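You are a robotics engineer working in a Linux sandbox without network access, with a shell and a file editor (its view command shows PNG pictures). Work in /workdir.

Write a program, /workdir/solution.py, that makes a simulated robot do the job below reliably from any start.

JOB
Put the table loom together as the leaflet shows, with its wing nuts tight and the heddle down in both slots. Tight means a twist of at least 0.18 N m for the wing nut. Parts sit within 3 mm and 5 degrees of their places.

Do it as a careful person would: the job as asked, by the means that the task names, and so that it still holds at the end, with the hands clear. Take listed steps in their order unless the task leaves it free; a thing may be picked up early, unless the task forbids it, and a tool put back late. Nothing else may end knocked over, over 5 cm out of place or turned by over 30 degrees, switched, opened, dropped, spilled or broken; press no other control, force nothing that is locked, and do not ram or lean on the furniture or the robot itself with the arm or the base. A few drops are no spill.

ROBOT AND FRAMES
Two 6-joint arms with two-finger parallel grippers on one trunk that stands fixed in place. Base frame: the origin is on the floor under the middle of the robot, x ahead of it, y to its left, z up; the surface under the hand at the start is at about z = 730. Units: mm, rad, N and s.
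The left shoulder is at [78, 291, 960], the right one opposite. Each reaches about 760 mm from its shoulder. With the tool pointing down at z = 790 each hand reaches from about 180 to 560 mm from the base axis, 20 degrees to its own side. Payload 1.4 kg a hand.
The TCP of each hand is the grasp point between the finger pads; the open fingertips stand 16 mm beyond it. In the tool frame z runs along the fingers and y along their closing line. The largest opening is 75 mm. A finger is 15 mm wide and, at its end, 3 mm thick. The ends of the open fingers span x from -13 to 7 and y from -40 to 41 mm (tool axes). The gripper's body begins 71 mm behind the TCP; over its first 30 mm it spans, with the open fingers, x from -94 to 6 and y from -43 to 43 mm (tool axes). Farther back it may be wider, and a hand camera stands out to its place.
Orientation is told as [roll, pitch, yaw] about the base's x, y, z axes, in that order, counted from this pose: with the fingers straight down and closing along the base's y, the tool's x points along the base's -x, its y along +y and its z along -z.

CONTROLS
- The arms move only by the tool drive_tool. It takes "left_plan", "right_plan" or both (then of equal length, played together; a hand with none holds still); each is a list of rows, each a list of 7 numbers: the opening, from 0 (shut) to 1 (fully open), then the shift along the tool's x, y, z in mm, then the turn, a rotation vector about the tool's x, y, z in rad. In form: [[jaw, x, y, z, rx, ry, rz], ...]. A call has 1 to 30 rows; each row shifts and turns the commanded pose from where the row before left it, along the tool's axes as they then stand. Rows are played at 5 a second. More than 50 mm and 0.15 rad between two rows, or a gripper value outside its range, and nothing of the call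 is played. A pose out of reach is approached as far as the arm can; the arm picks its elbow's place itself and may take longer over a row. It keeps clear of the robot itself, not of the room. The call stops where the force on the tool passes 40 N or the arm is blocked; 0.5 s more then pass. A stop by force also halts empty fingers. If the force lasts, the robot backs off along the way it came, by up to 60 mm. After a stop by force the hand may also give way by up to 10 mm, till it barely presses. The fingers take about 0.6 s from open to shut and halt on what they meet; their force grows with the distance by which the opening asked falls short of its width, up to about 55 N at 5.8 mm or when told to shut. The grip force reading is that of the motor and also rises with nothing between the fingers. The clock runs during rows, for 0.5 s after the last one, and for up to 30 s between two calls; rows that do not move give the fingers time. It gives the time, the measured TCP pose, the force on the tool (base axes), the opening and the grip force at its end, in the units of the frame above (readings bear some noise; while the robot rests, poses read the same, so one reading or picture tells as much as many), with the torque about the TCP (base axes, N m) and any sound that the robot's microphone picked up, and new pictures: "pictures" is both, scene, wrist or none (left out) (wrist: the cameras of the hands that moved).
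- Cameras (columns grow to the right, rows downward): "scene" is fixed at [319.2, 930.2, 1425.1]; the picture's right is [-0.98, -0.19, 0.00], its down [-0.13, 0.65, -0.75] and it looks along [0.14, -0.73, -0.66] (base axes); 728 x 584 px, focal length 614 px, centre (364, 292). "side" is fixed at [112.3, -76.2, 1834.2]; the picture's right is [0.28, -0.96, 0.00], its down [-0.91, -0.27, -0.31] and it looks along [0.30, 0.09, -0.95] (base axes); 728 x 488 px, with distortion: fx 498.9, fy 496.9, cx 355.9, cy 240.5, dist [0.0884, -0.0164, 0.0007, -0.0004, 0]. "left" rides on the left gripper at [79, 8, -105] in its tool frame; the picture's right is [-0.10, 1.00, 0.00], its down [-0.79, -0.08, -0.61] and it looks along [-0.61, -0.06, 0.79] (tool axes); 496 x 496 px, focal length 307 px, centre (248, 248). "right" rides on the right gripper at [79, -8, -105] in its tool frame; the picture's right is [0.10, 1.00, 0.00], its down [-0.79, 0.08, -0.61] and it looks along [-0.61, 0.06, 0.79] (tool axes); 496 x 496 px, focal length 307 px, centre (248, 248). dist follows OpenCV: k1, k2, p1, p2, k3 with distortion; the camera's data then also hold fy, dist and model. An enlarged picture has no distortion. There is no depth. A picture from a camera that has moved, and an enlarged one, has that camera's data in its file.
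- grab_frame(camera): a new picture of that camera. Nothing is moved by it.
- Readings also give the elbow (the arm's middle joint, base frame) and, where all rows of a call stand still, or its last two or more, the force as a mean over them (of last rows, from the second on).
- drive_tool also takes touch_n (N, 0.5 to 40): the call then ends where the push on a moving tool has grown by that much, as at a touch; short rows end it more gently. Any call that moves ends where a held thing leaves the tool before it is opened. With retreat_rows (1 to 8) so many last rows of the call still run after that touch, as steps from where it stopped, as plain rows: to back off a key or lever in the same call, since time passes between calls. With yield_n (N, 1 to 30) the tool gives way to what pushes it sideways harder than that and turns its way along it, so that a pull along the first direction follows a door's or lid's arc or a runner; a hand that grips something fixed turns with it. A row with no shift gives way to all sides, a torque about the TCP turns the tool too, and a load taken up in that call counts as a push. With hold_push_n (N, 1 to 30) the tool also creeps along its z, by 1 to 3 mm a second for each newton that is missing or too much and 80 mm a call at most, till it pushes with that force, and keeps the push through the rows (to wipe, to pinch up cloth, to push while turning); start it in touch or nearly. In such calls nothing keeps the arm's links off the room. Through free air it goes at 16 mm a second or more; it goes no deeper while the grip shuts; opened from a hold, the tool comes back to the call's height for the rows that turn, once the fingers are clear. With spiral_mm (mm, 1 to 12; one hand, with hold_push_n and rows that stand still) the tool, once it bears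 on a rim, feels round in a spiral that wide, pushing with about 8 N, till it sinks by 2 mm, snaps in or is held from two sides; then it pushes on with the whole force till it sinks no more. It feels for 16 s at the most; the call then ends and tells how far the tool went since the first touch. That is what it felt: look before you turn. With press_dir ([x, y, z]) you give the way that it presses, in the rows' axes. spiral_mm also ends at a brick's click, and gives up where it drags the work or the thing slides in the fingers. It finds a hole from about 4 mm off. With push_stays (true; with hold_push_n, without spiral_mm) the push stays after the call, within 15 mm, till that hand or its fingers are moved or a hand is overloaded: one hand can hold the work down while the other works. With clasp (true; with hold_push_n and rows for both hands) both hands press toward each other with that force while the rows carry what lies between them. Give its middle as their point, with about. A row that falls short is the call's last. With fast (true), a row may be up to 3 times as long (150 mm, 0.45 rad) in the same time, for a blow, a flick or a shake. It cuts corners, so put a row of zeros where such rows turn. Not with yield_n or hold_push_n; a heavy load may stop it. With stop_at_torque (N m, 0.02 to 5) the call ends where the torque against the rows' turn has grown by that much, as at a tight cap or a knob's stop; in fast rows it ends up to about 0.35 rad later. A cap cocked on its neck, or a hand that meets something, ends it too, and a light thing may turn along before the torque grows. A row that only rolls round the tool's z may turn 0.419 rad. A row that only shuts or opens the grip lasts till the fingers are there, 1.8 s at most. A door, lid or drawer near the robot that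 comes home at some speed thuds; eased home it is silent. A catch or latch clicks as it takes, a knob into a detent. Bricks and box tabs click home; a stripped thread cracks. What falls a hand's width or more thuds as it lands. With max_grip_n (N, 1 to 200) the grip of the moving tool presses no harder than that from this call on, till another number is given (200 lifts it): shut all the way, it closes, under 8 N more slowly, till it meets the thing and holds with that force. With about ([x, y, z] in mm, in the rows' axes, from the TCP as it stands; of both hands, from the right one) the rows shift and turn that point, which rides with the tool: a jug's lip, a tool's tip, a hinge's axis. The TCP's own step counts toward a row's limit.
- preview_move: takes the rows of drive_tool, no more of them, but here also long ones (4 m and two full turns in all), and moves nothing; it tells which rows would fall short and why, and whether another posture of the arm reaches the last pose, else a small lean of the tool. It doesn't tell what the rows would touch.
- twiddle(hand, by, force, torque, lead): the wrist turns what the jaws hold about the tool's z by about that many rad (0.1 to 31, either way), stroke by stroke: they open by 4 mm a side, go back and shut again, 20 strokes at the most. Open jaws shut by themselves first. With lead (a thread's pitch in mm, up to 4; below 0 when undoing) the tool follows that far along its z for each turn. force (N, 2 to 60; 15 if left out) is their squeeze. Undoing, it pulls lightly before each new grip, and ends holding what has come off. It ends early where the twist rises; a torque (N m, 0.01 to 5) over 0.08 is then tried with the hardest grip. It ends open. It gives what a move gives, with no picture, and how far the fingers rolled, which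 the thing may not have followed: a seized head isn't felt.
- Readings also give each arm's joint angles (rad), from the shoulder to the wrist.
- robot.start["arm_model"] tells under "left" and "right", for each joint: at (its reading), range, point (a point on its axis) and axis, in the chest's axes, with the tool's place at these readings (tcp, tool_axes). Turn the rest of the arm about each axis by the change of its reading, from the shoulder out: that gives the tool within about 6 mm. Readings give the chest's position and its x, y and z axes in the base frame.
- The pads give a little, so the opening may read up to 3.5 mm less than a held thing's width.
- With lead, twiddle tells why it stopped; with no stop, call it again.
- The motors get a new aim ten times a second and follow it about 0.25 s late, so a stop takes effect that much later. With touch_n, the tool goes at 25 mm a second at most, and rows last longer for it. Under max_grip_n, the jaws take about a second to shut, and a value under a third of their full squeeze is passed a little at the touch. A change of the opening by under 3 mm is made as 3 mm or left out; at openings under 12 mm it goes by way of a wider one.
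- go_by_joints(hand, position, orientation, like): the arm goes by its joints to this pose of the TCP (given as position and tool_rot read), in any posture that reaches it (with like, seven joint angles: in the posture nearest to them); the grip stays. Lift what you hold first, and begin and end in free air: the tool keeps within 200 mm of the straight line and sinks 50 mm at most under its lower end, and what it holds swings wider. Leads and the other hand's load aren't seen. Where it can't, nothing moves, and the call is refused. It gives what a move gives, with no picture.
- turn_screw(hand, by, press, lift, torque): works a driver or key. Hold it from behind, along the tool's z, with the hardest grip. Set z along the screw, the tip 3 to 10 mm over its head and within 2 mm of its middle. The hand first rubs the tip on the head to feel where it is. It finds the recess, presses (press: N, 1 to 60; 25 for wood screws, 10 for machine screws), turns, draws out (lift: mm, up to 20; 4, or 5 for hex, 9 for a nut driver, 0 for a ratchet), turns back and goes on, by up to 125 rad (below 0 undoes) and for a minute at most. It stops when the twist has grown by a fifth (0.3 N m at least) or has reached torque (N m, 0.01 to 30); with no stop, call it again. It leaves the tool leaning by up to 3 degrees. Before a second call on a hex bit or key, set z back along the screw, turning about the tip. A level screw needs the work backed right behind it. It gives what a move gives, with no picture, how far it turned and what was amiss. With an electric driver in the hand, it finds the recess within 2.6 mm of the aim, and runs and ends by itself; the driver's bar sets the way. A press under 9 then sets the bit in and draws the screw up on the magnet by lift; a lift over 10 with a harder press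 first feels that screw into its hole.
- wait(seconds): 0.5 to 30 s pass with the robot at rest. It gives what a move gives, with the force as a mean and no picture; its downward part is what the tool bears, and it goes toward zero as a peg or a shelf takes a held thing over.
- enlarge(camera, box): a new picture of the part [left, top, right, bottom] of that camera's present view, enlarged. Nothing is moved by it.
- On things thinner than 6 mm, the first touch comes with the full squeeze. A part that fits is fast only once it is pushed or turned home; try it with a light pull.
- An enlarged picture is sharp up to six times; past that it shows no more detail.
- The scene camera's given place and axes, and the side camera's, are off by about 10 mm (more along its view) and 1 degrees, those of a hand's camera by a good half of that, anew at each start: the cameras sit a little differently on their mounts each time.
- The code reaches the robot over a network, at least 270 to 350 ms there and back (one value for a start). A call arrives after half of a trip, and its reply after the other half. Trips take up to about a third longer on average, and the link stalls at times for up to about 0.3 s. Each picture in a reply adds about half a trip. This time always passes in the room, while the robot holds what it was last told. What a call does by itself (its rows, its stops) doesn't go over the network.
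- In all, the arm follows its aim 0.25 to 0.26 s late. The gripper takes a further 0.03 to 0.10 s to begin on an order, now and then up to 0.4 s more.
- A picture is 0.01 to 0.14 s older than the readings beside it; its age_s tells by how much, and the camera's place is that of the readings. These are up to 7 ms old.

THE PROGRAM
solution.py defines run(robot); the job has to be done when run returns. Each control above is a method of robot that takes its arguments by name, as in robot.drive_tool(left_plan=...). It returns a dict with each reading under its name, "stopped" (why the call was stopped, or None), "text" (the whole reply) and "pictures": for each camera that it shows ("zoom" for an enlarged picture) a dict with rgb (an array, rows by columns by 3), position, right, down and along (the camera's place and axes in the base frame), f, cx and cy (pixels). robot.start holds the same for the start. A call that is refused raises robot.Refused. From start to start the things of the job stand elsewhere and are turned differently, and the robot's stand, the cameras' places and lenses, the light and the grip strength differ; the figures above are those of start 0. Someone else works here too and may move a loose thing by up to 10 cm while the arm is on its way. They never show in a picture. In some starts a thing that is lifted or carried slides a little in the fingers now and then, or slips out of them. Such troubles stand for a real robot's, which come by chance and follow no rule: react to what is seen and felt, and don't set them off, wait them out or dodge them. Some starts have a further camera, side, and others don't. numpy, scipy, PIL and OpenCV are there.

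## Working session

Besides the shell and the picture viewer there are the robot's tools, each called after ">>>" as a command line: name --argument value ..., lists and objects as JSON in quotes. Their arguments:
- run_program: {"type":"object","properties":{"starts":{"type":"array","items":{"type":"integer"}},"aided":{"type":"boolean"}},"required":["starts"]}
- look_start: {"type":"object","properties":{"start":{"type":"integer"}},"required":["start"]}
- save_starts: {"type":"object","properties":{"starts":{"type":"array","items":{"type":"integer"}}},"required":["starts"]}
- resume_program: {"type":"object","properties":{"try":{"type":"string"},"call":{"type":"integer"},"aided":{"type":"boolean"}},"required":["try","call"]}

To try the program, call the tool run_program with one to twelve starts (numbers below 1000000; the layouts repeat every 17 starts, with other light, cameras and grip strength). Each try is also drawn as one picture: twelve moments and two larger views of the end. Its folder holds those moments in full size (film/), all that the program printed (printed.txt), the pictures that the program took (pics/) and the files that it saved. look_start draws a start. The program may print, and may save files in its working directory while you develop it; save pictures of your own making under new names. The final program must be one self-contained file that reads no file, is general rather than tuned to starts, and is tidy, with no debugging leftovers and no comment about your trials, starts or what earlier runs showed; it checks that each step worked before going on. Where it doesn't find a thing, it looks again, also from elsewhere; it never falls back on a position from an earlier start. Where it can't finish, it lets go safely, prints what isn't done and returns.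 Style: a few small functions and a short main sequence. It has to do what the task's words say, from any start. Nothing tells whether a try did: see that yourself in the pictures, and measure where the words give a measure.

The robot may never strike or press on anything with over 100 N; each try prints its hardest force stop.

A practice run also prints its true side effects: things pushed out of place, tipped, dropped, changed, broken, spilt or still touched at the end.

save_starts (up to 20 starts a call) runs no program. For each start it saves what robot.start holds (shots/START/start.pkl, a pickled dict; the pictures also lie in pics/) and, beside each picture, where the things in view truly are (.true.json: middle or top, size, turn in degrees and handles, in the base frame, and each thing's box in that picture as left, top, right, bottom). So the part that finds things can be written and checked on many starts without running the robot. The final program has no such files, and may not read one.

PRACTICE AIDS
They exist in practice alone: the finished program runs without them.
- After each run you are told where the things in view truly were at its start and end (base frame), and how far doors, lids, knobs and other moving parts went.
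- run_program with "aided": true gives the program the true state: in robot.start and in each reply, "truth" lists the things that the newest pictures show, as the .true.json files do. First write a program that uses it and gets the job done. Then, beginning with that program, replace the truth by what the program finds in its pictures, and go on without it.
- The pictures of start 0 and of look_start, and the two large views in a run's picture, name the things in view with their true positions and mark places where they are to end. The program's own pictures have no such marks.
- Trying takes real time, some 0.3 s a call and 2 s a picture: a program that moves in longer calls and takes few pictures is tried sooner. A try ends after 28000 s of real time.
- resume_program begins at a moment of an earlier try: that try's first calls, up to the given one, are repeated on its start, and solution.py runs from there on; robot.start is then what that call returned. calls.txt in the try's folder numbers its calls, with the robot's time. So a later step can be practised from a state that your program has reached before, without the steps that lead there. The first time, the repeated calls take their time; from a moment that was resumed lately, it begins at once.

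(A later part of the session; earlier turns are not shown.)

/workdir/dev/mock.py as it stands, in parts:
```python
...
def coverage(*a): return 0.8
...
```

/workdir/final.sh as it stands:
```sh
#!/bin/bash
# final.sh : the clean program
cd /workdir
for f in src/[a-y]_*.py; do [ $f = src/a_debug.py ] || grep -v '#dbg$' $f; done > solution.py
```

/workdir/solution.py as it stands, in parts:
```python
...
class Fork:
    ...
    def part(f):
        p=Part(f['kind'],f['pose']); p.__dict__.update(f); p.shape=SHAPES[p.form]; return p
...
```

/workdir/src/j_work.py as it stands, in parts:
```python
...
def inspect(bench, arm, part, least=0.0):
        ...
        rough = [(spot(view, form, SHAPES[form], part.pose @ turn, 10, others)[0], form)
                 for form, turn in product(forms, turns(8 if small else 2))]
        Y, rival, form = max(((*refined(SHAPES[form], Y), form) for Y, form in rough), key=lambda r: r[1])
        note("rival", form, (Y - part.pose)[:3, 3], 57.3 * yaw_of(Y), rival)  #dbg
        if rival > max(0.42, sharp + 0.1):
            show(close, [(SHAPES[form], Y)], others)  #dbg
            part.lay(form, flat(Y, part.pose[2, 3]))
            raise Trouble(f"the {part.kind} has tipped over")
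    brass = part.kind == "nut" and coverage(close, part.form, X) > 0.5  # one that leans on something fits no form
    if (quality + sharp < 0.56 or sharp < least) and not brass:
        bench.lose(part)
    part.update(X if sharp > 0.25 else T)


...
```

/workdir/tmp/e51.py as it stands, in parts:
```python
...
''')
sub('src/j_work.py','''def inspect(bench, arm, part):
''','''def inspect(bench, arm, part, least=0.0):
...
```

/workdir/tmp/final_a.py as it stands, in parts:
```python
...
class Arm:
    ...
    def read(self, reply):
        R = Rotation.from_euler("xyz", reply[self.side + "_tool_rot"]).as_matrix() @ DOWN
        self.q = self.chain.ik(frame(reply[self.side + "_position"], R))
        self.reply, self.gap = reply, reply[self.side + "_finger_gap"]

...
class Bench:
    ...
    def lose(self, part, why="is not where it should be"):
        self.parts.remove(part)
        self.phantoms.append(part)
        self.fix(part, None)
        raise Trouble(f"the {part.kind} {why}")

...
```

>>> resume_program --try "052_start1838" --call 399 --aided true

```text
start 1838: the program ran to its end; ended at 1471 s after 155 calls; force stops 0; side effects: none; picture: runs/054_start1838/film.png
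truly, at the start (base frame, mm): loom bed middle [322.0, 173.0, 770.0], turned -5.0 degrees; frame riser middle [383.0, -45.0, 737.0], turned -23.0 degrees; frame riser middle [482.0, -211.0, 737.0], turned 137.0 degrees; frame riser middle [402.0, -237.0, 737.0], turned 150.0 degrees; frame riser middle [438.0, 3.0, 737.0], turned -73.0 degrees; side rail middle [307.0, 497.0, 746.0], turned -87.0 degrees; side rail middle [413.0, 589.0, 746.0], turned -63.0 degrees; warp beam middle [358.0, 378.0, 741.0], turned -178.0 degrees; warp beam middle [348.0, 445.0, 741.0], turned 0.0 degrees; heddle block middle [390.0, -130.0, 751.0], turned -165.0 degrees; heddle block middle [308.0, -22.0, 751.0], turned 102.0 degrees; rigid heddle middle [533.0, 147.0, 772.0], turned -101.0 degrees; wound shuttle middle [551.0, -76.0, 739.0], turned -75.0 degrees; wing nut middle [220.0, -15.0, 739.0], turned -149.0 degrees; wing nut middle [204.0, -159.0, 739.0], turned 37.0 degrees; wing nut middle [266.0, -277.0, 739.0], turned -89.0 degrees
truly, at the end (base frame, mm): loom bed middle [351.0, 183.0, 770.0], turned -8.0 degrees; frame riser middle [259.0, 282.0, 757.0], turned -87.0 degrees; frame riser middle [236.0, 113.0, 757.0], turned 171.0 degrees; frame riser middle [444.0, 85.0, 757.0], turned -143.0 degrees; side rail middle [247.0, 197.0, 780.0], turned -8.0 degrees; side rail middle [455.0, 169.0, 780.0], turned 172.0 degrees; warp beam middle [339.0, 99.0, 793.0], turned 173.0 degrees; warp beam middle [362.0, 267.0, 793.0], turned -8.0 degrees; heddle block middle [390.0, -130.0, 751.0], turned -165.0 degrees; heddle block middle [308.0, -22.0, 751.0], turned 102.0 degrees; rigid heddle middle [533.0, 147.0, 772.0], turned -101.0 degrees; wound shuttle middle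 [347.0, 144.0, 759.0], turned 172.0 degrees; wing nut middle [220.0, -15.0, 739.0], turned -149.0 degrees; wing nut middle [204.0, -159.0, 739.0], turned 37.0 degrees; wing nut middle [444.0, 85.0, 813.0], turned -30.0 degrees; wing nut middle [227.0, -75.0, 739.0], turned 57.0 degrees
```

```bash
cd /workdir; cut -c1-260 runs/054_start1838/notes.txt | grep -v "show\|   bed\|side pose"
```

```text
found heddle [534. 145. 738.] 0.57 0.38
found block [308. -26. 730.] 0.57 0.38
found nut [221. -18. 730.] 0.53 0.38
found block [ 390. -134.  730.] 0.48 0.38
found nut [227. -79. 730.] 0.39 0.38
found nut [ 205. -164.  730.] 0.38 0.2
inspect nut [ 1.11  1.15 -3.61] [ 0.29  0.31 -0.36] -0.96 0.69 0.6
found nut [641.  74. 730.] 0.23 0.2
inspect nut [  2.77  -5.99 -12.64] [  3.84  -5.99 -13.31] 12.93 0.32 0.16
rival fallen nut [ 0.72 -0.6   2.5 ] 78.73 0.19
found nut [633.  21. 730.] 0.22 0.2
inspect nut [-3.63 -2.    8.63] [-3.16 -2.76  7.82] -11.83 0.2 0.13
rival upset nut [ 1.02 -8.59  5.31] 36.47 0.23
found nut [636. 231. 730.] 0.21 0.2
inspect nut [ 1.   -2.55 -0.73] [-0.51 -2.25  1.49] 24.52 0.34 0.15
rival fallen nut [ 5.03 11.07  0.58] 162.97 0.18
found nut [455. 249. 798.] 0.32 0.2
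inspect nut [-5.34 -1.2   8.71] [-4.59 -1.48  6.93] -16.29 0.33 0.15
rival upset nut [8.43 4.96 3.26] 172.29 0.24
found nut [641.  74. 730.] 0.2 0.17
HIGH []
TROUBLE a nut is not found call 451 bed[351, 183, 770] -8/0; riser[259, 282, 757] -87/0; riser[236, 113, 757] 171/0; riser[444, 85, 757] -143/0; riser[466, 254, 757] 62/0; rail[247, 197, 780] -8/0; rail[455, 169, 780] 172/0; beam[340, 99, 793] 173/0; beam[362,
found heddle [535. 144. 738.] 0.62 0.38
found block [308. -26. 730.] 0.57 0.38
found nut [220. -18. 730.] 0.55 0.38
found block [ 390. -134.  730.] 0.47 0.38
found nut [ 201. -167.  730.] 0.4 0.2
inspect nut [ 4.88  3.89 -2.7 ] [ 4.44  3.26 -0.54] -3.09 0.71 0.6
found nut [227. -80. 730.] 0.37 0.2
inspect nut [ 0.64  2.76 -3.2 ] [ 0.13  1.96 -0.62] 0.11 0.67 0.69
found nut [640.  74. 730.] 0.2 0.2
inspect nut [-5.94 -1.9  -1.41] [-4.46 -2.51 -2.29] 6.78 0.29 0.15
rival upset nut [ -1.19 -10.02  -2.44] -43.09 0.17
found nut [456. 250. 798.] 0.27 0.2
inspect nut [-0.54  1.07  0.24] [-0.47  0.68 -1.13] 3.49 0.35 0.18
rival upset nut [9.49 3.63 0.43] 172.26 0.21
HIGH [array([455.46, 250.64, 798.  ])]
PLAN nut left [455. 251.] [360. 520. 730.] 0.0 0.24 bend 1.26 call 500 t 530.61
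inspect nut [-1.51 -1.68 -1.08] [-1.51 -2.07 -1.26] -1.25 0.39 0.19
rival upset nut [8.47 0.98 0.85] 171.7 0.18
inspect nut [ 0.58 -3.37 -2.08] [ 0.76 -3.56 -2.96] -0.35 0.39 0.18
rival upset nut [ 2.53 -0.04  8.18] 170.02 0.21
hover [ 1.64 -4.95 -2.2 ] [ 1.   -1.58 -0.1 ] F [-0.7, 0.0, 1.3]
inspect nut [-8.    3.82 11.12] [-8.38  4.04 12.  ] 14.87 0.33 0.18
rival upset nut [-2.5  -9.99  0.46] -31.88 0.23
at grasp [-7.51  3.17  9.98] [ 1.02 -1.47 -2.54] F [1.2, 0.1, 3.3]
inspect nut [ 4.76 -0.97 -6.52] [ 2.59 -0.49 -3.95] -9.33 0.33 0.18
rival fallen nut [-2.43  5.86 -0.06] 82.2 0.2
at grasp [ 6.89 -1.42 -3.37] [ 2.97 -2.01  1.07] F [0.1, -1.1, 1.4]
inspect nut [ 2.01 -1.42 -1.86] [ 2.45 -1.44 -2.13] -5.26 0.3 0.15
rival fallen nut [  0.61 -11.8   -1.29] -20.88 0.22
at grasp [ 1.69  0.1  -0.8 ] [ 2.16 -0.44  1.53] F [0.8, 0.1, 1.6]
gripped 13.4 14.66
lifted 13.4
   held [ 0.1  -0.28 -0.77  1.16 -4.21 -4.14] 13.4
down [-1.11  0.27  0.51 -0.09  0.09  0.18] F [-3.2, -1.5, 4.6]
inspect nut [ 5.15  4.94 -7.47] [ 3.24  4.26 -3.  ] 3.47 0.61 0.5
rival upset nut [10.58  7.24 -8.75] 21.05 0.16
TRUE ['nut[363, 522, 739] 30/0']
PLAN nut left [362. 524.] [443.  82. 804.] 0.0 0.0 bend 1.45 call 527 t 628.48
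inspect nut [ 1.93  1.   -7.65] [ 0.82  0.39 -4.31] 0.14 0.63 0.56
inspect nut [ 2.68  1.1  -4.38] [ 0.48 -0.05 -0.09] -0.01 0.62 0.53
rival upset nut [ 7.28  3.6  -4.94] 26.86 0.19
hover [ 0.79 -0.16  0.62] [ 0.27 -0.15  0.74] F [-0.1, -0.6, 1.9]
inspect nut [ 2.44 -0.34 -5.21] [ 0.53 -1.33 -1.95] -0.27 0.55 0.48
rival upset nut [-5.5   7.09  2.87] 39.61 0.16
at grasp [-0.87 -0.56 -2.95] [-1.14  0.19 -2.44] F [0.0, -0.3, 4.0]
gripped 13.4 14.66
lifted 13.4
   held [ 0.53 -0.04  2.7   0.58 -0.06 -0.53] 13.4
lag [-0.43  0.46  0.33]
   held [ 0.63  0.09  2.89  0.52 -0.6   0.01] 13.4
stroke nut 0 [-1.07  0.64 -0.41  0.42 -0.74 -0.45] [-0.41 -0.41] F [4.7, -3.2, 8.3] err [ 0.5 -0.6 -0.4  1. ]
   held [ 0.73  0.34  2.95  0.95 -0.69 -0.01] 13.6
stroke nut 1 [ 1.24  0.13 -5.89 -0.11 -0.24 -0.11] [-5.89 -5.89] F [4.1, -2.6, 6.7] err [ 0.4 -1.2 -0.9  0. ]
END bed[351, 183, 770] -8/0; riser[259, 282, 757] -87/0; riser[236, 113, 757] 171/0; riser[444, 85, 757] -143/0; rail[247, 197, 780] -8/0; rail[455, 169, 780] 172/0; beam[339, 99, 793] 173/0; beam[362, 267, 793] -8/0; block[390, -130, 751] -165/0; block[308, -
```

```bash
cd /workdir && python - <<'EOF'
p='src/j_work.py'; s=open(p).read()
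old='''    brass = part.kind == "nut" and coverage(close, part.form, X) > 0.5  # one that leans on something fits no form
    if (quality + sharp < 0.56 or sharp < least) and not brass:
        bench.lose(part)
'''
new='''    if quality + sharp < 0.56 or sharp < least:  # a nut that leans on something fits no form, but shows its brass
        if part.kind != "nut" or max(coverage(close, part.form, Y) for Y in (X, part.pose)) < 0.5:
            bench.lose(part)
'''
assert s.count(old)==1; open(p,'w').write(s.replace(old,new))
EOF
./build.sh dev/save.py; python dev/lint.py | grep -v "unused local"; python dev/mock.py 1; ./final.sh; python dev/lint.py | grep -v "unused local"; awk 'length>120' solution.py; cp solution.py tmp/final_b.py; cp -r src tmp/src_055; diff tmp/final_a.py tmp/final_b.py | grep -c '^[<>]'
```

```text
unused top {'GRASP', 'restore'}
The loom is put together.
1 calls 597 rows 4829 43 s
unused top set()
54
```

>>> run_program --starts '[1848,1849,1850,1851,1852,1853,1854,1855,1856,1857,1858,1859]'

```text
start 1848: the program ran to its end; ended at 2806 s after 986 calls; force stops 0; side effects: none; picture: runs/055_start1848/film.png
truly, at the start (base frame, mm): loom bed middle [471.0, 119.0, 770.0], turned -94.0 degrees; frame riser middle [624.0, 21.0, 737.0], turned 176.0 degrees; frame riser middle [457.0, -151.0, 737.0], turned -48.0 degrees; frame riser middle [428.0, -265.0, 737.0], turned 53.0 degrees; frame riser middle [502.0, -228.0, 737.0], turned 70.0 degrees; side rail middle [511.0, 482.0, 746.0], turned -108.0 degrees; side rail middle [524.0, 565.0, 746.0], turned -97.0 degrees; warp beam middle [474.0, 326.0, 741.0], turned -2.0 degrees; warp beam middle [465.0, 380.0, 741.0], turned -3.0 degrees; heddle block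 middle [567.0, -135.0, 751.0], turned -25.0 degrees; heddle block middle [354.0, -66.0, 751.0], turned 174.0 degrees; rigid heddle middle [648.0, 208.0, 772.0], turned -88.0 degrees; wound shuttle middle [647.0, -200.0, 739.0], turned 74.0 degrees; wing nut middle [553.0, -48.0, 739.0], turned 174.0 degrees; wing nut middle [386.0, -133.0, 739.0], turned 3.0 degrees; wing nut middle [403.0, -61.0, 739.0], turned -109.0 degrees
truly, at the end (base frame, mm): loom bed middle [471.0, 116.0, 770.0], turned -101.0 degrees; frame riser middle [575.0, 202.0, 757.0], turned 96.0 degrees; frame riser middle [408.0, 236.0, 757.0], turned -12.0 degrees; frame riser middle [534.0, -4.0, 757.0], turned 77.0 degrees; frame riser middle [367.0, 30.0, 757.0], turned -131.0 degrees; side rail middle [492.0, 219.0, 780.0], turned -101.0 degrees; side rail middle [451.0, 13.0, 780.0], turned -101.0 degrees; warp beam middle [388.0, 132.0, 793.0], turned -101.0 degrees; warp beam middle [554.0, 100.0, 793.0], turned 79.0 degrees; heddle block middle [451.0, 13.0, 803.0], turned -100.0 degrees; heddle block middle [492.0, 219.0, 803.0], turned -101.0 degrees; rigid heddle middle [472.0, 116.0, 794.0], turned -102.0 degrees; wound shuttle middle [433.0, 124.0, 759.0], turned 79.0 degrees; wing nut middle [534.0, -3.0, 807.0], turned -180.0 degrees; wing nut middle [367.0, 30.0, 807.0], turned -14.0 degrees; wing nut middle [574.0, 203.0, 807.0], turned -129.0 degrees
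Looking again: the nut is not where it should be.
The loom is put together.

start 1849: the program ran to its end; ended at 2648 s after 953 calls; force stops 0; side effects: none; picture: runs/055_start1849/film.png
truly, at the start (base frame, mm): loom bed middle [522.0, 100.0, 770.0], turned -93.0 degrees; frame riser middle [492.0, -407.0, 737.0], turned 33.0 degrees; frame riser middle [453.0, -360.0, 737.0], turned -83.0 degrees; frame riser middle [373.0, 74.0, 737.0], turned -139.0 degrees; frame riser middle [794.0, -228.0, 737.0], turned 78.0 degrees; side rail middle [518.0, 391.0, 746.0], turned -87.0 degrees; side rail middle [613.0, 475.0, 746.0], turned -98.0 degrees; warp beam middle [558.0, 273.0, 741.0], turned -4.0 degrees; warp beam middle [530.0, 337.0, 741.0], turned -2.0 degrees; heddle block middle [489.0, -255.0, 751.0], turned 114.0 degrees; heddle block middle [505.0, -141.0, 751.0], turned -72.0 degrees; rigid heddle middle [688.0, 73.0, 772.0], turned -91.0 degrees; wound shuttle middle [644.0, -217.0, 739.0], turned -77.0 degrees; wing nut middle [371.0, -29.0, 739.0], turned -86.0 degrees; wing nut middle [442.0, -91.0, 739.0], turned 132.0 degrees; wing nut middle [418.0, -293.0, 739.0], turned -80.0 degrees
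truly, at the end (base frame, mm): loom bed middle [459.0, 103.0, 770.0], turned -91.0 degrees; frame riser middle [371.0, 0.0, 757.0], turned 80.0 degrees; frame riser middle [542.0, -4.0, 757.0], turned -49.0 degrees; frame riser middle [377.0, 210.0, 757.0], turned -133.0 degrees; frame riser middle [546.0, 205.0, 757.0], turned 72.0 degrees; side rail middle [462.0, 208.0, 780.0], turned -91.0 degrees; side rail middle [457.0, -2.0, 780.0], turned -91.0 degrees; warp beam middle [545.0, 101.0, 793.0], turned -91.0 degrees; warp beam middle [374.0, 105.0, 793.0], turned -91.0 degrees; heddle block middle [458.0, -2.0, 803.0], turned 89.0 degrees; heddle block middle [463.0, 208.0, 803.0], turned 89.0 degrees; rigid heddle middle [460.0, 103.0, 794.0], turned -91.0 degrees; wound shuttle middle [420.0, 103.0, 759.0], turned -91.0 degrees; wing nut middle [547.0, 206.0, 807.0], turned -44.0 degrees; wing nut middle [372.0, 0.0, 807.0], turned -21.0 degrees; wing nut middle [377.0, 210.0, 807.0], turned 109.0 degrees
The loom is put together.

start 1850: the program ran to its end; ended at 2284 s after 814 calls; force stops 0; side effects: none; picture: runs/055_start1850/film.png
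truly, at the start (base frame, mm): loom bed middle [470.0, 25.0, 770.0], turned -90.0 degrees; frame riser middle [561.0, -145.0, 737.0], turned -157.0 degrees; frame riser middle [420.0, -362.0, 737.0], turned 169.0 degrees; frame riser middle [324.0, -314.0, 737.0], turned -89.0 degrees; frame riser middle [459.0, -159.0, 737.0], turned 127.0 degrees; side rail middle [500.0, 328.0, 746.0], turned -93.0 degrees; side rail middle [484.0, 385.0, 746.0], turned -92.0 degrees; warp beam middle [502.0, 453.0, 741.0], turned 179.0 degrees; warp beam middle [553.0, 246.0, 741.0], turned -6.0 degrees; heddle block middle [394.0, -441.0, 751.0], turned -163.0 degrees; heddle block middle [449.0, -248.0, 751.0], turned -132.0 degrees; rigid heddle middle [653.0, 46.0, 772.0], turned -83.0 degrees; wound shuttle middle [591.0, -227.0, 739.0], turned -163.0 degrees; wing nut middle [321.0, 43.0, 739.0], turned -155.0 degrees; wing nut middle [717.0, -155.0, 739.0], turned -51.0 degrees; wing nut middle [365.0, -248.0, 739.0], turned -93.0 degrees
truly, at the end (base frame, mm): loom bed middle [468.0, 26.0, 770.0], turned -91.0 degrees; frame riser middle [552.0, -80.0, 757.0], turned -126.0 degrees; frame riser middle [386.0, 133.0, 757.0], turned -149.0 degrees; frame riser middle [382.0, -77.0, 757.0], turned -39.0 degrees; frame riser middle [556.0, 129.0, 757.0], turned 158.0 degrees; side rail middle [467.0, -79.0, 780.0], turned -91.0 degrees; side rail middle [470.0, 132.0, 780.0], turned -91.0 degrees; warp beam middle [384.0, 28.0, 793.0], turned 89.0 degrees; warp beam middle [553.0, 25.0, 793.0], turned -91.0 degrees; heddle block middle [470.0, 131.0, 803.0], turned -91.0 degrees; heddle block middle [467.0, -79.0, 803.0], turned -91.0 degrees; rigid heddle middle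 [468.0, 26.0, 794.0], turned -91.0 degrees; wound shuttle middle [429.0, 27.0, 759.0], turned -91.0 degrees; wing nut middle [555.0, 130.0, 807.0], turned 117.0 degrees; wing nut middle [385.0, 133.0, 807.0], turned -126.0 degrees; wing nut middle [382.0, -77.0, 807.0], turned 174.0 degrees
The loom is put together.

start 1851: the program ran to its end; ended at 2206 s after 788 calls; force stops 0; side effects: none; picture: runs/055_start1851/film.png
truly, at the start (base frame, mm): loom bed middle [370.0, 89.0, 770.0], turned -90.0 degrees; frame riser middle [273.0, -96.0, 737.0], turned -165.0 degrees; frame riser middle [347.0, -183.0, 737.0], turned -114.0 degrees; frame riser middle [438.0, -367.0, 737.0], turned 69.0 degrees; frame riser middle [411.0, -207.0, 737.0], turned 169.0 degrees; side rail middle [352.0, 393.0, 746.0], turned -88.0 degrees; side rail middle [313.0, 493.0, 746.0], turned -91.0 degrees; warp beam middle [361.0, 267.0, 741.0], turned 0.0 degrees; warp beam middle [337.0, 330.0, 741.0], turned -7.0 degrees; heddle block middle [275.0, -285.0, 751.0], turned -36.0 degrees; heddle block middle [222.0, -25.0, 751.0], turned 24.0 degrees; rigid heddle middle [536.0, 145.0, 772.0], turned -80.0 degrees; wound shuttle middle [542.0, -187.0, 739.0], turned -55.0 degrees; wing nut middle [302.0, -401.0, 739.0], turned -78.0 degrees; wing nut middle [417.0, -144.0, 739.0], turned -72.0 degrees; wing nut middle [366.0, -125.0, 739.0], turned -117.0 degrees
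truly, at the end (base frame, mm): loom bed middle [369.0, 89.0, 770.0], turned -90.0 degrees; frame riser middle [284.0, 194.0, 757.0], turned -122.0 degrees; frame riser middle [455.0, 194.0, 757.0], turned -80.0 degrees; frame riser middle [455.0, -16.0, 757.0], turned 89.0 degrees; frame riser middle [285.0, -16.0, 757.0], turned -163.0 degrees; side rail middle [369.0, -16.0, 780.0], turned -90.0 degrees; side rail middle [369.0, 194.0, 780.0], turned -90.0 degrees; warp beam middle [285.0, 89.0, 793.0], turned -90.0 degrees; warp beam middle [455.0, 89.0, 793.0], turned -90.0 degrees; heddle block middle [369.0, -15.0, 803.0], turned -90.0 degrees; heddle block middle [369.0, 193.0, 803.0], turned -90.0 degrees; rigid heddle middle [370.0, 88.0, 794.0], turned -90.0 degrees; wound shuttle middle [331.0, 89.0, 759.0], turned 90.0 degrees; wing nut middle [285.0, -16.0, 807.0], turned -1.0 degrees; wing nut middle [455.0, -16.0, 807.0], turned 120.0 degrees; wing nut middle [454.0, 194.0, 807.0], turned -61.0 degrees
The loom is put together.

start 1852: the program ran to its end; ended at 2407 s after 872 calls; force stops 0; side effects: none; picture: runs/055_start1852/film.png
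truly, at the start (base frame, mm): loom bed middle [345.0, 61.0, 770.0], turned 1.0 degrees; frame riser middle [537.0, -98.0, 737.0], turned -137.0 degrees; frame riser middle [263.0, -406.0, 737.0], turned 17.0 degrees; frame riser middle [205.0, -284.0, 737.0], turned 55.0 degrees; frame riser middle [400.0, -135.0, 737.0], turned -148.0 degrees; side rail middle [300.0, 329.0, 746.0], turned 94.0 degrees; side rail middle [523.0, 414.0, 746.0], turned -76.0 degrees; warp beam middle [353.0, 228.0, 741.0], turned -2.0 degrees; warp beam middle [370.0, 277.0, 741.0], turned 1.0 degrees; heddle block middle [611.0, 87.0, 751.0], turned -159.0 degrees; heddle block middle [218.0, -167.0, 751.0], turned -129.0 degrees; rigid heddle middle [534.0, 73.0, 772.0], turned -96.0 degrees; wound shuttle middle [538.0, -321.0, 739.0], turned -60.0 degrees; wing nut middle [429.0, -218.0, 739.0], turned -7.0 degrees; wing nut middle [360.0, -316.0, 739.0], turned 177.0 degrees; wing nut middle [382.0, -365.0, 739.0], turned 134.0 degrees
truly, at the end (base frame, mm): loom bed middle [344.0, 65.0, 770.0], turned 1.0 degrees; frame riser middle [450.0, -20.0, 757.0], turned -135.0 degrees; frame riser middle [240.0, -21.0, 757.0], turned -3.0 degrees; frame riser middle [238.0, 149.0, 757.0], turned 11.0 degrees; frame riser middle [448.0, 151.0, 757.0], turned -83.0 degrees; side rail middle [239.0, 64.0, 780.0], turned 0.0 degrees; side rail middle [449.0, 66.0, 780.0], turned -179.0 degrees; warp beam middle [343.0, 149.0, 793.0], turned 1.0 degrees; warp beam middle [344.0, -20.0, 793.0], turned 1.0 degrees; heddle block middle [450.0, 67.0, 803.0], turned -179.0 degrees; heddle block middle [239.0, 64.0, 803.0], turned 1.0 degrees; rigid heddle middle [344.0, 66.0, 794.0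], turned 1.0 degrees; wound shuttle middle [345.0, 26.0, 759.0], turned 1.0 degrees; wing nut middle [448.0, 151.0, 807.0], turned 111.0 degrees; wing nut middle [238.0, 149.0, 807.0], turned 116.0 degrees; wing nut middle [240.0, -21.0, 807.0], turned -176.0 degrees
The loom is put together.

start 1853: the program ran to its end; ended at 2514 s after 905 calls; force stops 0; side effects: none; picture: runs/055_start1853/film.png
truly, at the start (base frame, mm): loom bed middle [427.0, 194.0, 770.0], turned -96.0 degrees; frame riser middle [474.0, 21.0, 737.0], turned 82.0 degrees; frame riser middle [318.0, -149.0, 737.0], turned 143.0 degrees; frame riser middle [478.0, -78.0, 737.0], turned -104.0 degrees; frame riser middle [400.0, -36.0, 737.0], turned -21.0 degrees; side rail middle [574.0, 489.0, 746.0], turned -81.0 degrees; side rail middle [568.0, 578.0, 746.0], turned -103.0 degrees; warp beam middle [563.0, 369.0, 741.0], turned -1.0 degrees; warp beam middle [482.0, 424.0, 741.0], turned 4.0 degrees; heddle block middle [411.0, 13.0, 751.0], turned 89.0 degrees; heddle block middle [531.0, -130.0, 751.0], turned -89.0 degrees; rigid heddle middle [634.0, 206.0, 772.0], turned -67.0 degrees; wound shuttle middle [383.0, -288.0, 739.0], turned -173.0 degrees; wing nut middle [619.0, 37.0, 739.0], turned 157.0 degrees; wing nut middle [755.0, -104.0, 739.0], turned 136.0 degrees; wing nut middle [385.0, -177.0, 739.0], turned -39.0 degrees
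truly, at the end (base frame, mm): loom bed middle [427.0, 195.0, 770.0], turned -96.0 degrees; frame riser middle [523.0, 291.0, 757.0], turned -150.0 degrees; frame riser middle [502.0, 82.0, 757.0], turned -146.0 degrees; frame riser middle [333.0, 99.0, 757.0], turned -63.0 degrees; frame riser middle [354.0, 308.0, 757.0], turned 104.0 degrees; side rail middle [439.0, 300.0, 780.0], turned -96.0 degrees; side rail middle [417.0, 91.0, 780.0], turned -96.0 degrees; warp beam middle [512.0, 186.0, 793.0], turned -96.0 degrees; warp beam middle [343.0, 204.0, 793.0], turned -96.0 degrees; heddle block middle [439.0, 300.0, 803.0], turned 84.0 degrees; heddle block middle [417.0, 91.0, 803.0], turned -96.0 degrees; rigid heddle middle [427.0, 195.0, 794.0], turned -96.0 degrees; wound shuttle middle [389.0, 198.0, 759.0], turned -96.0 degrees; wing nut middle [354.0, 308.0, 807.0], turned 124.0 degrees; wing nut middle [523.0, 291.0, 807.0], turned 55.0 degrees; wing nut middle [332.0, 99.0, 807.0], turned -95.0 degrees
Looking again: the shuttle is not where it should be.
The loom is put together.

start 1854: the program ran to its end; ended at 2407 s after 872 calls; force stops 0; side effects: none; picture: runs/055_start1854/film.png
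truly, at the start (base frame, mm): loom bed middle [339.0, 69.0, 770.0], turned -16.0 degrees; frame riser middle [411.0, -158.0, 737.0], turned -62.0 degrees; frame riser middle [359.0, -117.0, 737.0], turned -27.0 degrees; frame riser middle [298.0, -141.0, 737.0], turned -138.0 degrees; frame riser middle [306.0, -360.0, 737.0], turned -72.0 degrees; side rail middle [332.0, 377.0, 746.0], turned 84.0 degrees; side rail middle [366.0, 479.0, 746.0], turned 66.0 degrees; warp beam middle [347.0, 267.0, 741.0], turned 1.0 degrees; warp beam middle [385.0, 316.0, 741.0], turned 3.0 degrees; heddle block middle [313.0, -254.0, 751.0], turned -61.0 degrees; heddle block middle [572.0, -3.0, 751.0], turned -26.0 degrees; rigid heddle middle [557.0, 154.0, 772.0], turned -79.0 degrees; wound shuttle middle [560.0, -278.0, 739.0], turned -91.0 degrees; wing nut middle [516.0, -131.0, 739.0], turned -16.0 degrees; wing nut middle [502.0, -311.0, 739.0], turned -76.0 degrees; wing nut middle [378.0, -410.0, 739.0], turned 122.0 degrees
truly, at the end (base frame, mm): loom bed middle [338.0, 69.0, 770.0], turned -15.0 degrees; frame riser middle [214.0, 15.0, 757.0], turned -65.0 degrees; frame riser middle [462.0, 124.0, 757.0], turned -35.0 degrees; frame riser middle [258.0, 179.0, 757.0], turned 124.0 degrees; frame riser middle [417.0, -40.0, 757.0], turned 26.0 degrees; side rail middle [236.0, 96.0, 780.0], turned 165.0 degrees; side rail middle [439.0, 42.0, 780.0], turned -15.0 degrees; warp beam middle [359.0, 151.0, 793.0], turned -15.0 degrees; warp beam middle [316.0, -13.0, 793.0], turned -15.0 degrees; heddle block middle [236.0, 96.0, 803.0], turned -15.0 degrees; heddle block middle [439.0, 42.0, 803.0], turned -15.0 degrees; rigid heddle middle [338.0, 69.0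, 794.0], turned -15.0 degrees; wound shuttle middle [327.0, 32.0, 759.0], turned -15.0 degrees; wing nut middle [461.0, 124.0, 807.0], turned -141.0 degrees; wing nut middle [417.0, -40.0, 807.0], turned -147.0 degrees; wing nut middle [214.0, 15.0, 807.0], turned 96.0 degrees
Looking again: the riser is not where it should be.
The loom is put together.

start 1855: the program ran to its end; ended at 2929 s after 1059 calls; force stops 0; side effects: none; picture: runs/055_start1855/film.png
truly, at the start (base frame, mm): loom bed middle [322.0, 173.0, 770.0], turned -5.0 degrees; frame riser middle [383.0, -45.0, 737.0], turned -23.0 degrees; frame riser middle [482.0, -211.0, 737.0], turned 137.0 degrees; frame riser middle [402.0, -237.0, 737.0], turned 150.0 degrees; frame riser middle [438.0, 3.0, 737.0], turned -73.0 degrees; side rail middle [307.0, 497.0, 746.0], turned -87.0 degrees; side rail middle [413.0, 589.0, 746.0], turned -63.0 degrees; warp beam middle [358.0, 378.0, 741.0], turned -178.0 degrees; warp beam middle [348.0, 445.0, 741.0], turned 0.0 degrees; heddle block middle [390.0, -130.0, 751.0], turned -165.0 degrees; heddle block middle [308.0, -22.0, 751.0], turned 102.0 degrees; rigid heddle middle [533.0, 147.0, 772.0], turned -101.0 degrees; wound shuttle middle [551.0, -76.0, 739.0], turned -75.0 degrees; wing nut middle [220.0, -15.0, 739.0], turned -149.0 degrees; wing nut middle [204.0, -159.0, 739.0], turned 37.0 degrees; wing nut middle [266.0, -277.0, 739.0], turned -89.0 degrees
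truly, at the end (base frame, mm): loom bed middle [345.0, 180.0, 770.0], turned -6.0 degrees; frame riser middle [458.0, 254.0, 757.0], turned -30.0 degrees; frame riser middle [441.0, 85.0, 757.0], turned 100.0 degrees; frame riser middle [232.0, 106.0, 757.0], turned 91.0 degrees; frame riser middle [250.0, 276.0, 757.0], turned 13.0 degrees; side rail middle [241.0, 191.0, 780.0], turned -6.0 degrees; side rail middle [450.0, 170.0, 780.0], turned 174.0 degrees; warp beam middle [337.0, 96.0, 793.0], turned 174.0 degrees; warp beam middle [355.0, 265.0, 793.0], turned -6.0 degrees; heddle block middle [451.0, 170.0, 803.0], turned 174.0 degrees; heddle block middle [241.0, 191.0, 803.0], turned 174.0 degrees; rigid heddle middle [345.0, 181.0, 794.0], turned -6.0 degrees; wound shuttle middle [342.0, 142.0, 759.0], turned 174.0 degrees; wing nut middle [459.0, 254.0, 807.0], turned 86.0 degrees; wing nut middle [441.0, 85.0, 807.0], turned -158.0 degrees; wing nut middle [250.0, 276.0, 807.0], turned 102.0 degrees
Looking again: the riser is not where it should be.
The loom is put together.

start 1856: the program ran to its end; ended at 3061 s after 1066 calls; force stops 0; side effects: none; picture: runs/055_start1856/film.png
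truly, at the start (base frame, mm): loom bed middle [388.0, 97.0, 770.0], turned -99.0 degrees; frame riser middle [449.0, -236.0, 737.0], turned -68.0 degrees; frame riser middle [517.0, -111.0, 737.0], turned 152.0 degrees; frame riser middle [303.0, -335.0, 737.0], turned -118.0 degrees; frame riser middle [282.0, -224.0, 737.0], turned 70.0 degrees; side rail middle [419.0, 514.0, 746.0], turned 78.0 degrees; side rail middle [379.0, 411.0, 746.0], turned -109.0 degrees; warp beam middle [443.0, 281.0, 741.0], turned 179.0 degrees; warp beam middle [562.0, 325.0, 741.0], turned 0.0 degrees; heddle block middle [648.0, 155.0, 751.0], turned 169.0 degrees; heddle block middle [265.0, -105.0, 751.0], turned 8.0 degrees; rigid heddle middle [584.0, 77.0, 772.0], turned -84.0 degrees; wound shuttle middle [611.0, -165.0, 739.0], turned 1.0 degrees; wing nut middle [316.0, -103.0, 739.0], turned 60.0 degrees; wing nut middle [552.0, -318.0, 739.0], turned 12.0 degrees; wing nut middle [354.0, -251.0, 739.0], turned 176.0 degrees
truly, at the end (base frame, mm): loom bed middle [389.0, 95.0, 770.0], turned -99.0 degrees; frame riser middle [456.0, -22.0, 757.0], turned 45.0 degrees; frame riser middle [322.0, 213.0, 757.0], turned -162.0 degrees; frame riser middle [288.0, 6.0, 757.0], turned -63.0 degrees; frame riser middle [489.0, 185.0, 757.0], turned 135.0 degrees; side rail middle [405.0, 199.0, 780.0], turned 80.0 degrees; side rail middle [372.0, -8.0, 780.0], turned -99.0 degrees; warp beam middle [305.0, 109.0, 793.0], turned 81.0 degrees; warp beam middle [473.0, 82.0, 793.0], turned -99.0 degrees; heddle block middle [405.0, 199.0, 803.0], turned 81.0 degrees; heddle block middle [372.0, -8.0, 803.0], turned 81.0 degrees; rigid heddle middle [388.0, 96.0, 794.0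], turned -99.0 degrees; wound shuttle middle [351.0, 102.0, 759.0], turned 81.0 degrees; wing nut middle [489.0, 185.0, 807.0], turned 125.0 degrees; wing nut middle [321.0, 213.0, 807.0], turned 114.0 degrees; wing nut middle [456.0, -22.0, 807.0], turned 61.0 degrees
Looking again: the rail is not in the hand.
The loom is put together.

start 1857: the program ran to its end; ended at 2596 s after 931 calls; force stops 0; side effects: none; picture: runs/055_start1857/film.png
truly, at the start (base frame, mm): loom bed middle [432.0, 161.0, 770.0], turned -89.0 degrees; frame riser middle [547.0, -78.0, 737.0], turned -20.0 degrees; frame riser middle [483.0, -50.0, 737.0], turned -50.0 degrees; frame riser middle [263.0, 290.0, 737.0], turned 2.0 degrees; frame riser middle [279.0, -237.0, 737.0], turned -55.0 degrees; side rail middle [460.0, 499.0, 746.0], turned -92.0 degrees; side rail middle [564.0, 562.0, 746.0], turned -79.0 degrees; warp beam middle [533.0, 382.0, 741.0], turned -5.0 degrees; warp beam middle [403.0, 445.0, 741.0], turned 1.0 degrees; heddle block middle [285.0, 121.0, 751.0], turned 0.0 degrees; heddle block middle [630.0, -129.0, 751.0], turned 34.0 degrees; rigid heddle middle [609.0, 185.0, 772.0], turned -92.0 degrees; wound shuttle middle [547.0, -214.0, 739.0], turned 79.0 degrees; wing nut middle [482.0, -185.0, 739.0], turned 43.0 degrees; wing nut middle [412.0, -139.0, 739.0], turned 1.0 degrees; wing nut middle [388.0, -96.0, 739.0], turned -151.0 degrees
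truly, at the end (base frame, mm): loom bed middle [433.0, 162.0, 770.0], turned -89.0 degrees; frame riser middle [519.0, 58.0, 757.0], turned 15.0 degrees; frame riser middle [517.0, 268.0, 757.0], turned -1.0 degrees; frame riser middle [346.0, 267.0, 757.0], turned -68.0 degrees; frame riser middle [349.0, 57.0, 757.0], turned 144.0 degrees; side rail middle [434.0, 57.0, 780.0], turned -89.0 degrees; side rail middle [432.0, 267.0, 780.0], turned -90.0 degrees; warp beam middle [348.0, 161.0, 793.0], turned -89.0 degrees; warp beam middle [518.0, 163.0, 793.0], turned -90.0 degrees; heddle block middle [433.0, 268.0, 803.0], turned 90.0 degrees; heddle block middle [434.0, 57.0, 803.0], turned 91.0 degrees; rigid heddle middle [434.0, 162.0, 794.0], turned -90.0 degrees; wound shuttle middle [394.0, 163.0, 759.0], turned 91.0 degrees; wing nut middle [349.0, 56.0, 807.0], turned 74.0 degrees; wing nut middle [519.0, 58.0, 807.0], turned 81.0 degrees; wing nut middle [347.0, 266.0, 807.0], turned 134.0 degrees
Looking again: the riser is not where it should be.
The loom is put together.

start 1858: the program ran to its end; ended at 2466 s after 879 calls; force stops 0; side effects: none; picture: runs/055_start1858/film.png
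truly, at the start (base frame, mm): loom bed middle [467.0, 0.0, 770.0], turned -89.0 degrees; frame riser middle [353.0, -341.0, 737.0], turned 180.0 degrees; frame riser middle [306.0, -256.0, 737.0], turned 13.0 degrees; frame riser middle [319.0, 56.0, 737.0], turned -107.0 degrees; frame riser middle [368.0, -198.0, 737.0], turned -86.0 degrees; side rail middle [462.0, 366.0, 746.0], turned -98.0 degrees; side rail middle [401.0, 440.0, 746.0], turned 96.0 degrees; warp beam middle [562.0, 194.0, 741.0], turned 6.0 degrees; warp beam middle [519.0, 291.0, 741.0], turned -2.0 degrees; heddle block middle [446.0, -193.0, 751.0], turned -86.0 degrees; heddle block middle [523.0, -296.0, 751.0], turned -129.0 degrees; rigid heddle middle [637.0, 22.0, 772.0], turned -82.0 degrees; wound shuttle middle [619.0, -227.0, 739.0], turned -92.0 degrees; wing nut middle [685.0, -340.0, 739.0], turned 57.0 degrees; wing nut middle [691.0, -231.0, 739.0], turned -3.0 degrees; wing nut middle [413.0, -282.0, 739.0], turned 147.0 degrees
truly, at the end (base frame, mm): loom bed middle [467.0, 0.0, 770.0], turned -89.0 degrees; frame riser middle [384.0, -107.0, 757.0], turned -160.0 degrees; frame riser middle [554.0, -103.0, 757.0], turned -67.0 degrees; frame riser middle [380.0, 103.0, 757.0], turned -13.0 degrees; frame riser middle [550.0, 107.0, 757.0], turned -33.0 degrees; side rail middle [469.0, -105.0, 780.0], turned -88.0 degrees; side rail middle [465.0, 105.0, 780.0], turned 91.0 degrees; warp beam middle [552.0, 2.0, 793.0], turned -89.0 degrees; warp beam middle [382.0, -2.0, 793.0], turned -89.0 degrees; heddle block middle [464.0, 105.0, 803.0], turned -89.0 degrees; heddle block middle [469.0, -105.0, 803.0], turned -89.0 degrees; rigid heddle middle [466.0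, 1.0, 794.0], turned -89.0 degrees; wound shuttle middle [428.0, -1.0, 759.0], turned 91.0 degrees; wing nut middle [549.0, 107.0, 807.0], turned 82.0 degrees; wing nut middle [554.0, -103.0, 807.0], turned -17.0 degrees; wing nut middle [384.0, -107.0, 807.0], turned 157.0 degrees
The loom is put together.

start 1859: the program ran to its end; ended at 2395 s after 858 calls; force stops 0; side effects: none; picture: runs/055_start1859/film.png
truly, at the start (base frame, mm): loom bed middle [476.0, 27.0, 770.0], turned -89.0 degrees; frame riser middle [376.0, -371.0, 737.0], turned -86.0 degrees; frame riser middle [642.0, -385.0, 737.0], turned -25.0 degrees; frame riser middle [327.0, -237.0, 737.0], turned -37.0 degrees; frame riser middle [644.0, -197.0, 737.0], turned 145.0 degrees; side rail middle [458.0, 298.0, 746.0], turned 91.0 degrees; side rail middle [442.0, 403.0, 746.0], turned -115.0 degrees; warp beam middle [417.0, 210.0, 741.0], turned -3.0 degrees; warp beam middle [646.0, 341.0, 741.0], turned -85.0 degrees; heddle block middle [366.0, -303.0, 751.0], turned 93.0 degrees; heddle block middle [377.0, -184.0, 751.0], turned -168.0 degrees; rigid heddle middle [672.0, 26.0, 772.0], turned -110.0 degrees; wound shuttle middle [494.0, -203.0, 739.0], turned 171.0 degrees; wing nut middle [610.0, -282.0, 739.0], turned 32.0 degrees; wing nut middle [652.0, -124.0, 739.0], turned 58.0 degrees; wing nut middle [315.0, -126.0, 739.0], turned 132.0 degrees
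truly, at the end (base frame, mm): loom bed middle [464.0, 28.0, 770.0], turned -90.0 degrees; frame riser middle [378.0, -78.0, 757.0], turned -50.0 degrees; frame riser middle [549.0, -78.0, 757.0], turned 3.0 degrees; frame riser middle [550.0, 132.0, 757.0], turned 5.0 degrees; frame riser middle [379.0, 133.0, 757.0], turned -163.0 degrees; side rail middle [465.0, 132.0, 780.0], turned 90.0 degrees; side rail middle [463.0, -78.0, 780.0], turned -90.0 degrees; warp beam middle [379.0, 27.0, 793.0], turned -90.0 degrees; warp beam middle [548.0, 27.0, 793.0], turned -90.0 degrees; heddle block middle [463.0, -77.0, 803.0], turned 90.0 degrees; heddle block middle [465.0, 132.0, 803.0], turned -90.0 degrees; rigid heddle middle [464.0, 28.0, 794.0], turned -90.0 degrees; wound shuttle middle [425.0, 27.0, 759.0], turned -90.0 degrees; wing nut middle [548.0, -78.0, 807.0], turned -101.0 degrees; wing nut middle [379.0, 133.0, 807.0], turned 70.0 degrees; wing nut middle [549.0, 132.0, 807.0], turned 48.0 degrees
Looking again: the rail is not in the hand.
The loom is put together.
```

```bash
cd /workdir && cmp solution.py tmp/final_b.py && echo same && ls runs | tail -15 && ls runs/055_start1848 && ls runs/055_start1848/film && wc solution.py && cat mont.py
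```

```text
same
052_start1846
052_start1847
054_start1838
055_start1848
055_start1849
055_start1850
055_start1851
055_start1852
055_start1853
055_start1854
055_start1855
055_start1856
055_start1857
055_start1858
055_start1859
calls.txt
film
film.png
pics
printed.txt
solution.py
00_0s.png
01_54s.png
02_110s.png
03_249s.png
04_424s.png
05_662s.png
06_969s.png
07_1206s.png
08_1489s.png
09_1935s.png
10_2386s.png
11_2806s.png
 1973 12999 95463 solution.py
import sys
from PIL import Image
def mont(files,out,cols=2,scale=1.0):
    ims=[Image.open(f).convert('RGB') if isinstance(f,str) else Image.fromarray(f) for f in files]
    ims=[i.resize((int(i.width*scale),int(i.height*scale)),Image.LANCZOS) if scale!=1 else i for i in ims]
    w=max(i.width for i in ims);h=max(i.height for i in ims)
    rows=(len(ims)+cols-1)//cols
    M=Image.new('RGB',(w*cols,h*rows))
    for k,i in enumerate(ims): M.paste(i,((k%cols)*w,(k//cols)*h))
    M.save(out)
if __name__=='__main__':
    mont(sys.argv[4:],sys.argv[1],int(sys.argv[2]),float(sys.argv[3]))
```

View /workdir/runs/055_start1848/film.png

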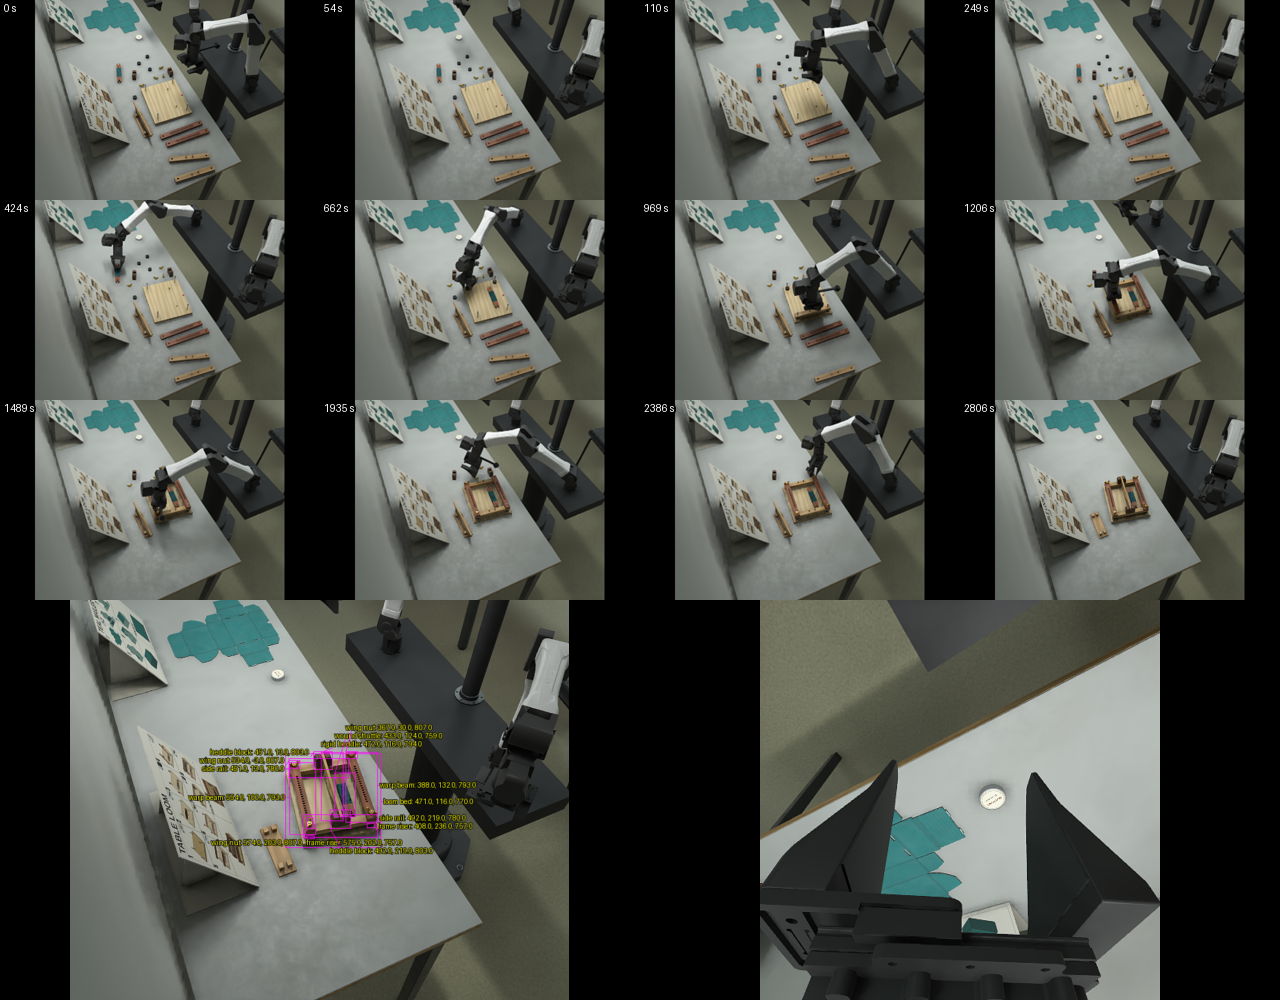

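```bash
cd /workdir && for s in $(seq 1848 1859); do echo "== $s"; cat runs/055_start$s/printed.txt | cut -c1-200; ls runs/055_start$s/film | tail -1; ls runs/055_start$s/pics | tail -3; done; python -c "
from PIL import Image
import glob
print(Image.open(sorted(glob.glob('runs/055_start1848/film/*'))[-1]).size, Image.open('runs/055_start1848/film.png').size)"
```

```text
== 1848
Looking again: the nut is not where it should be.
The loom is put together.
11_2806s.png
998_right.png
999_zoom.json
999_zoom.png
== 1849
The loom is put together.
11_2648s.png
998_left.png
999_zoom.json
999_zoom.png
== 1850
The loom is put together.
11_2284s.png
869_zoom.png
874_zoom.json
874_zoom.png
== 1851
The loom is put together.
11_2206s.png
842_zoom.png
847_zoom.json
847_zoom.png
== 1852
The loom is put together.
11_2407s.png
929_zoom.png
934_zoom.json
934_zoom.png
== 1853
Looking again: the shuttle is not where it should be.
The loom is put together.
11_2514s.png
962_zoom.png
967_zoom.json
967_zoom.png
== 1854
Looking again: the riser is not where it should be.
The loom is put together.
11_2407s.png
926_zoom.png
932_zoom.json
932_zoom.png
== 1855
Looking again: the riser is not where it should be.
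The loom is put together.
11_2929s.png
992_right.png
996_right.json
996_right.png
== 1856
Looking again: the rail is not in the hand.
The loom is put together.
11_3061s.png
993_right.png
997_right.json
997_right.png
== 1857
Looking again: the riser is not where it should be.
The loom is put together.
11_2596s.png
989_zoom.png
994_zoom.json
994_zoom.png
== 1858
The loom is put together.
11_2466s.png
935_zoom.png
940_zoom.json
940_zoom.png
== 1859
Looking again: the rail is not in the hand.
The loom is put together.
11_2395s.png
913_zoom.png
918_zoom.json
918_zoom.png
(640, 400) (1280, 1000)
```

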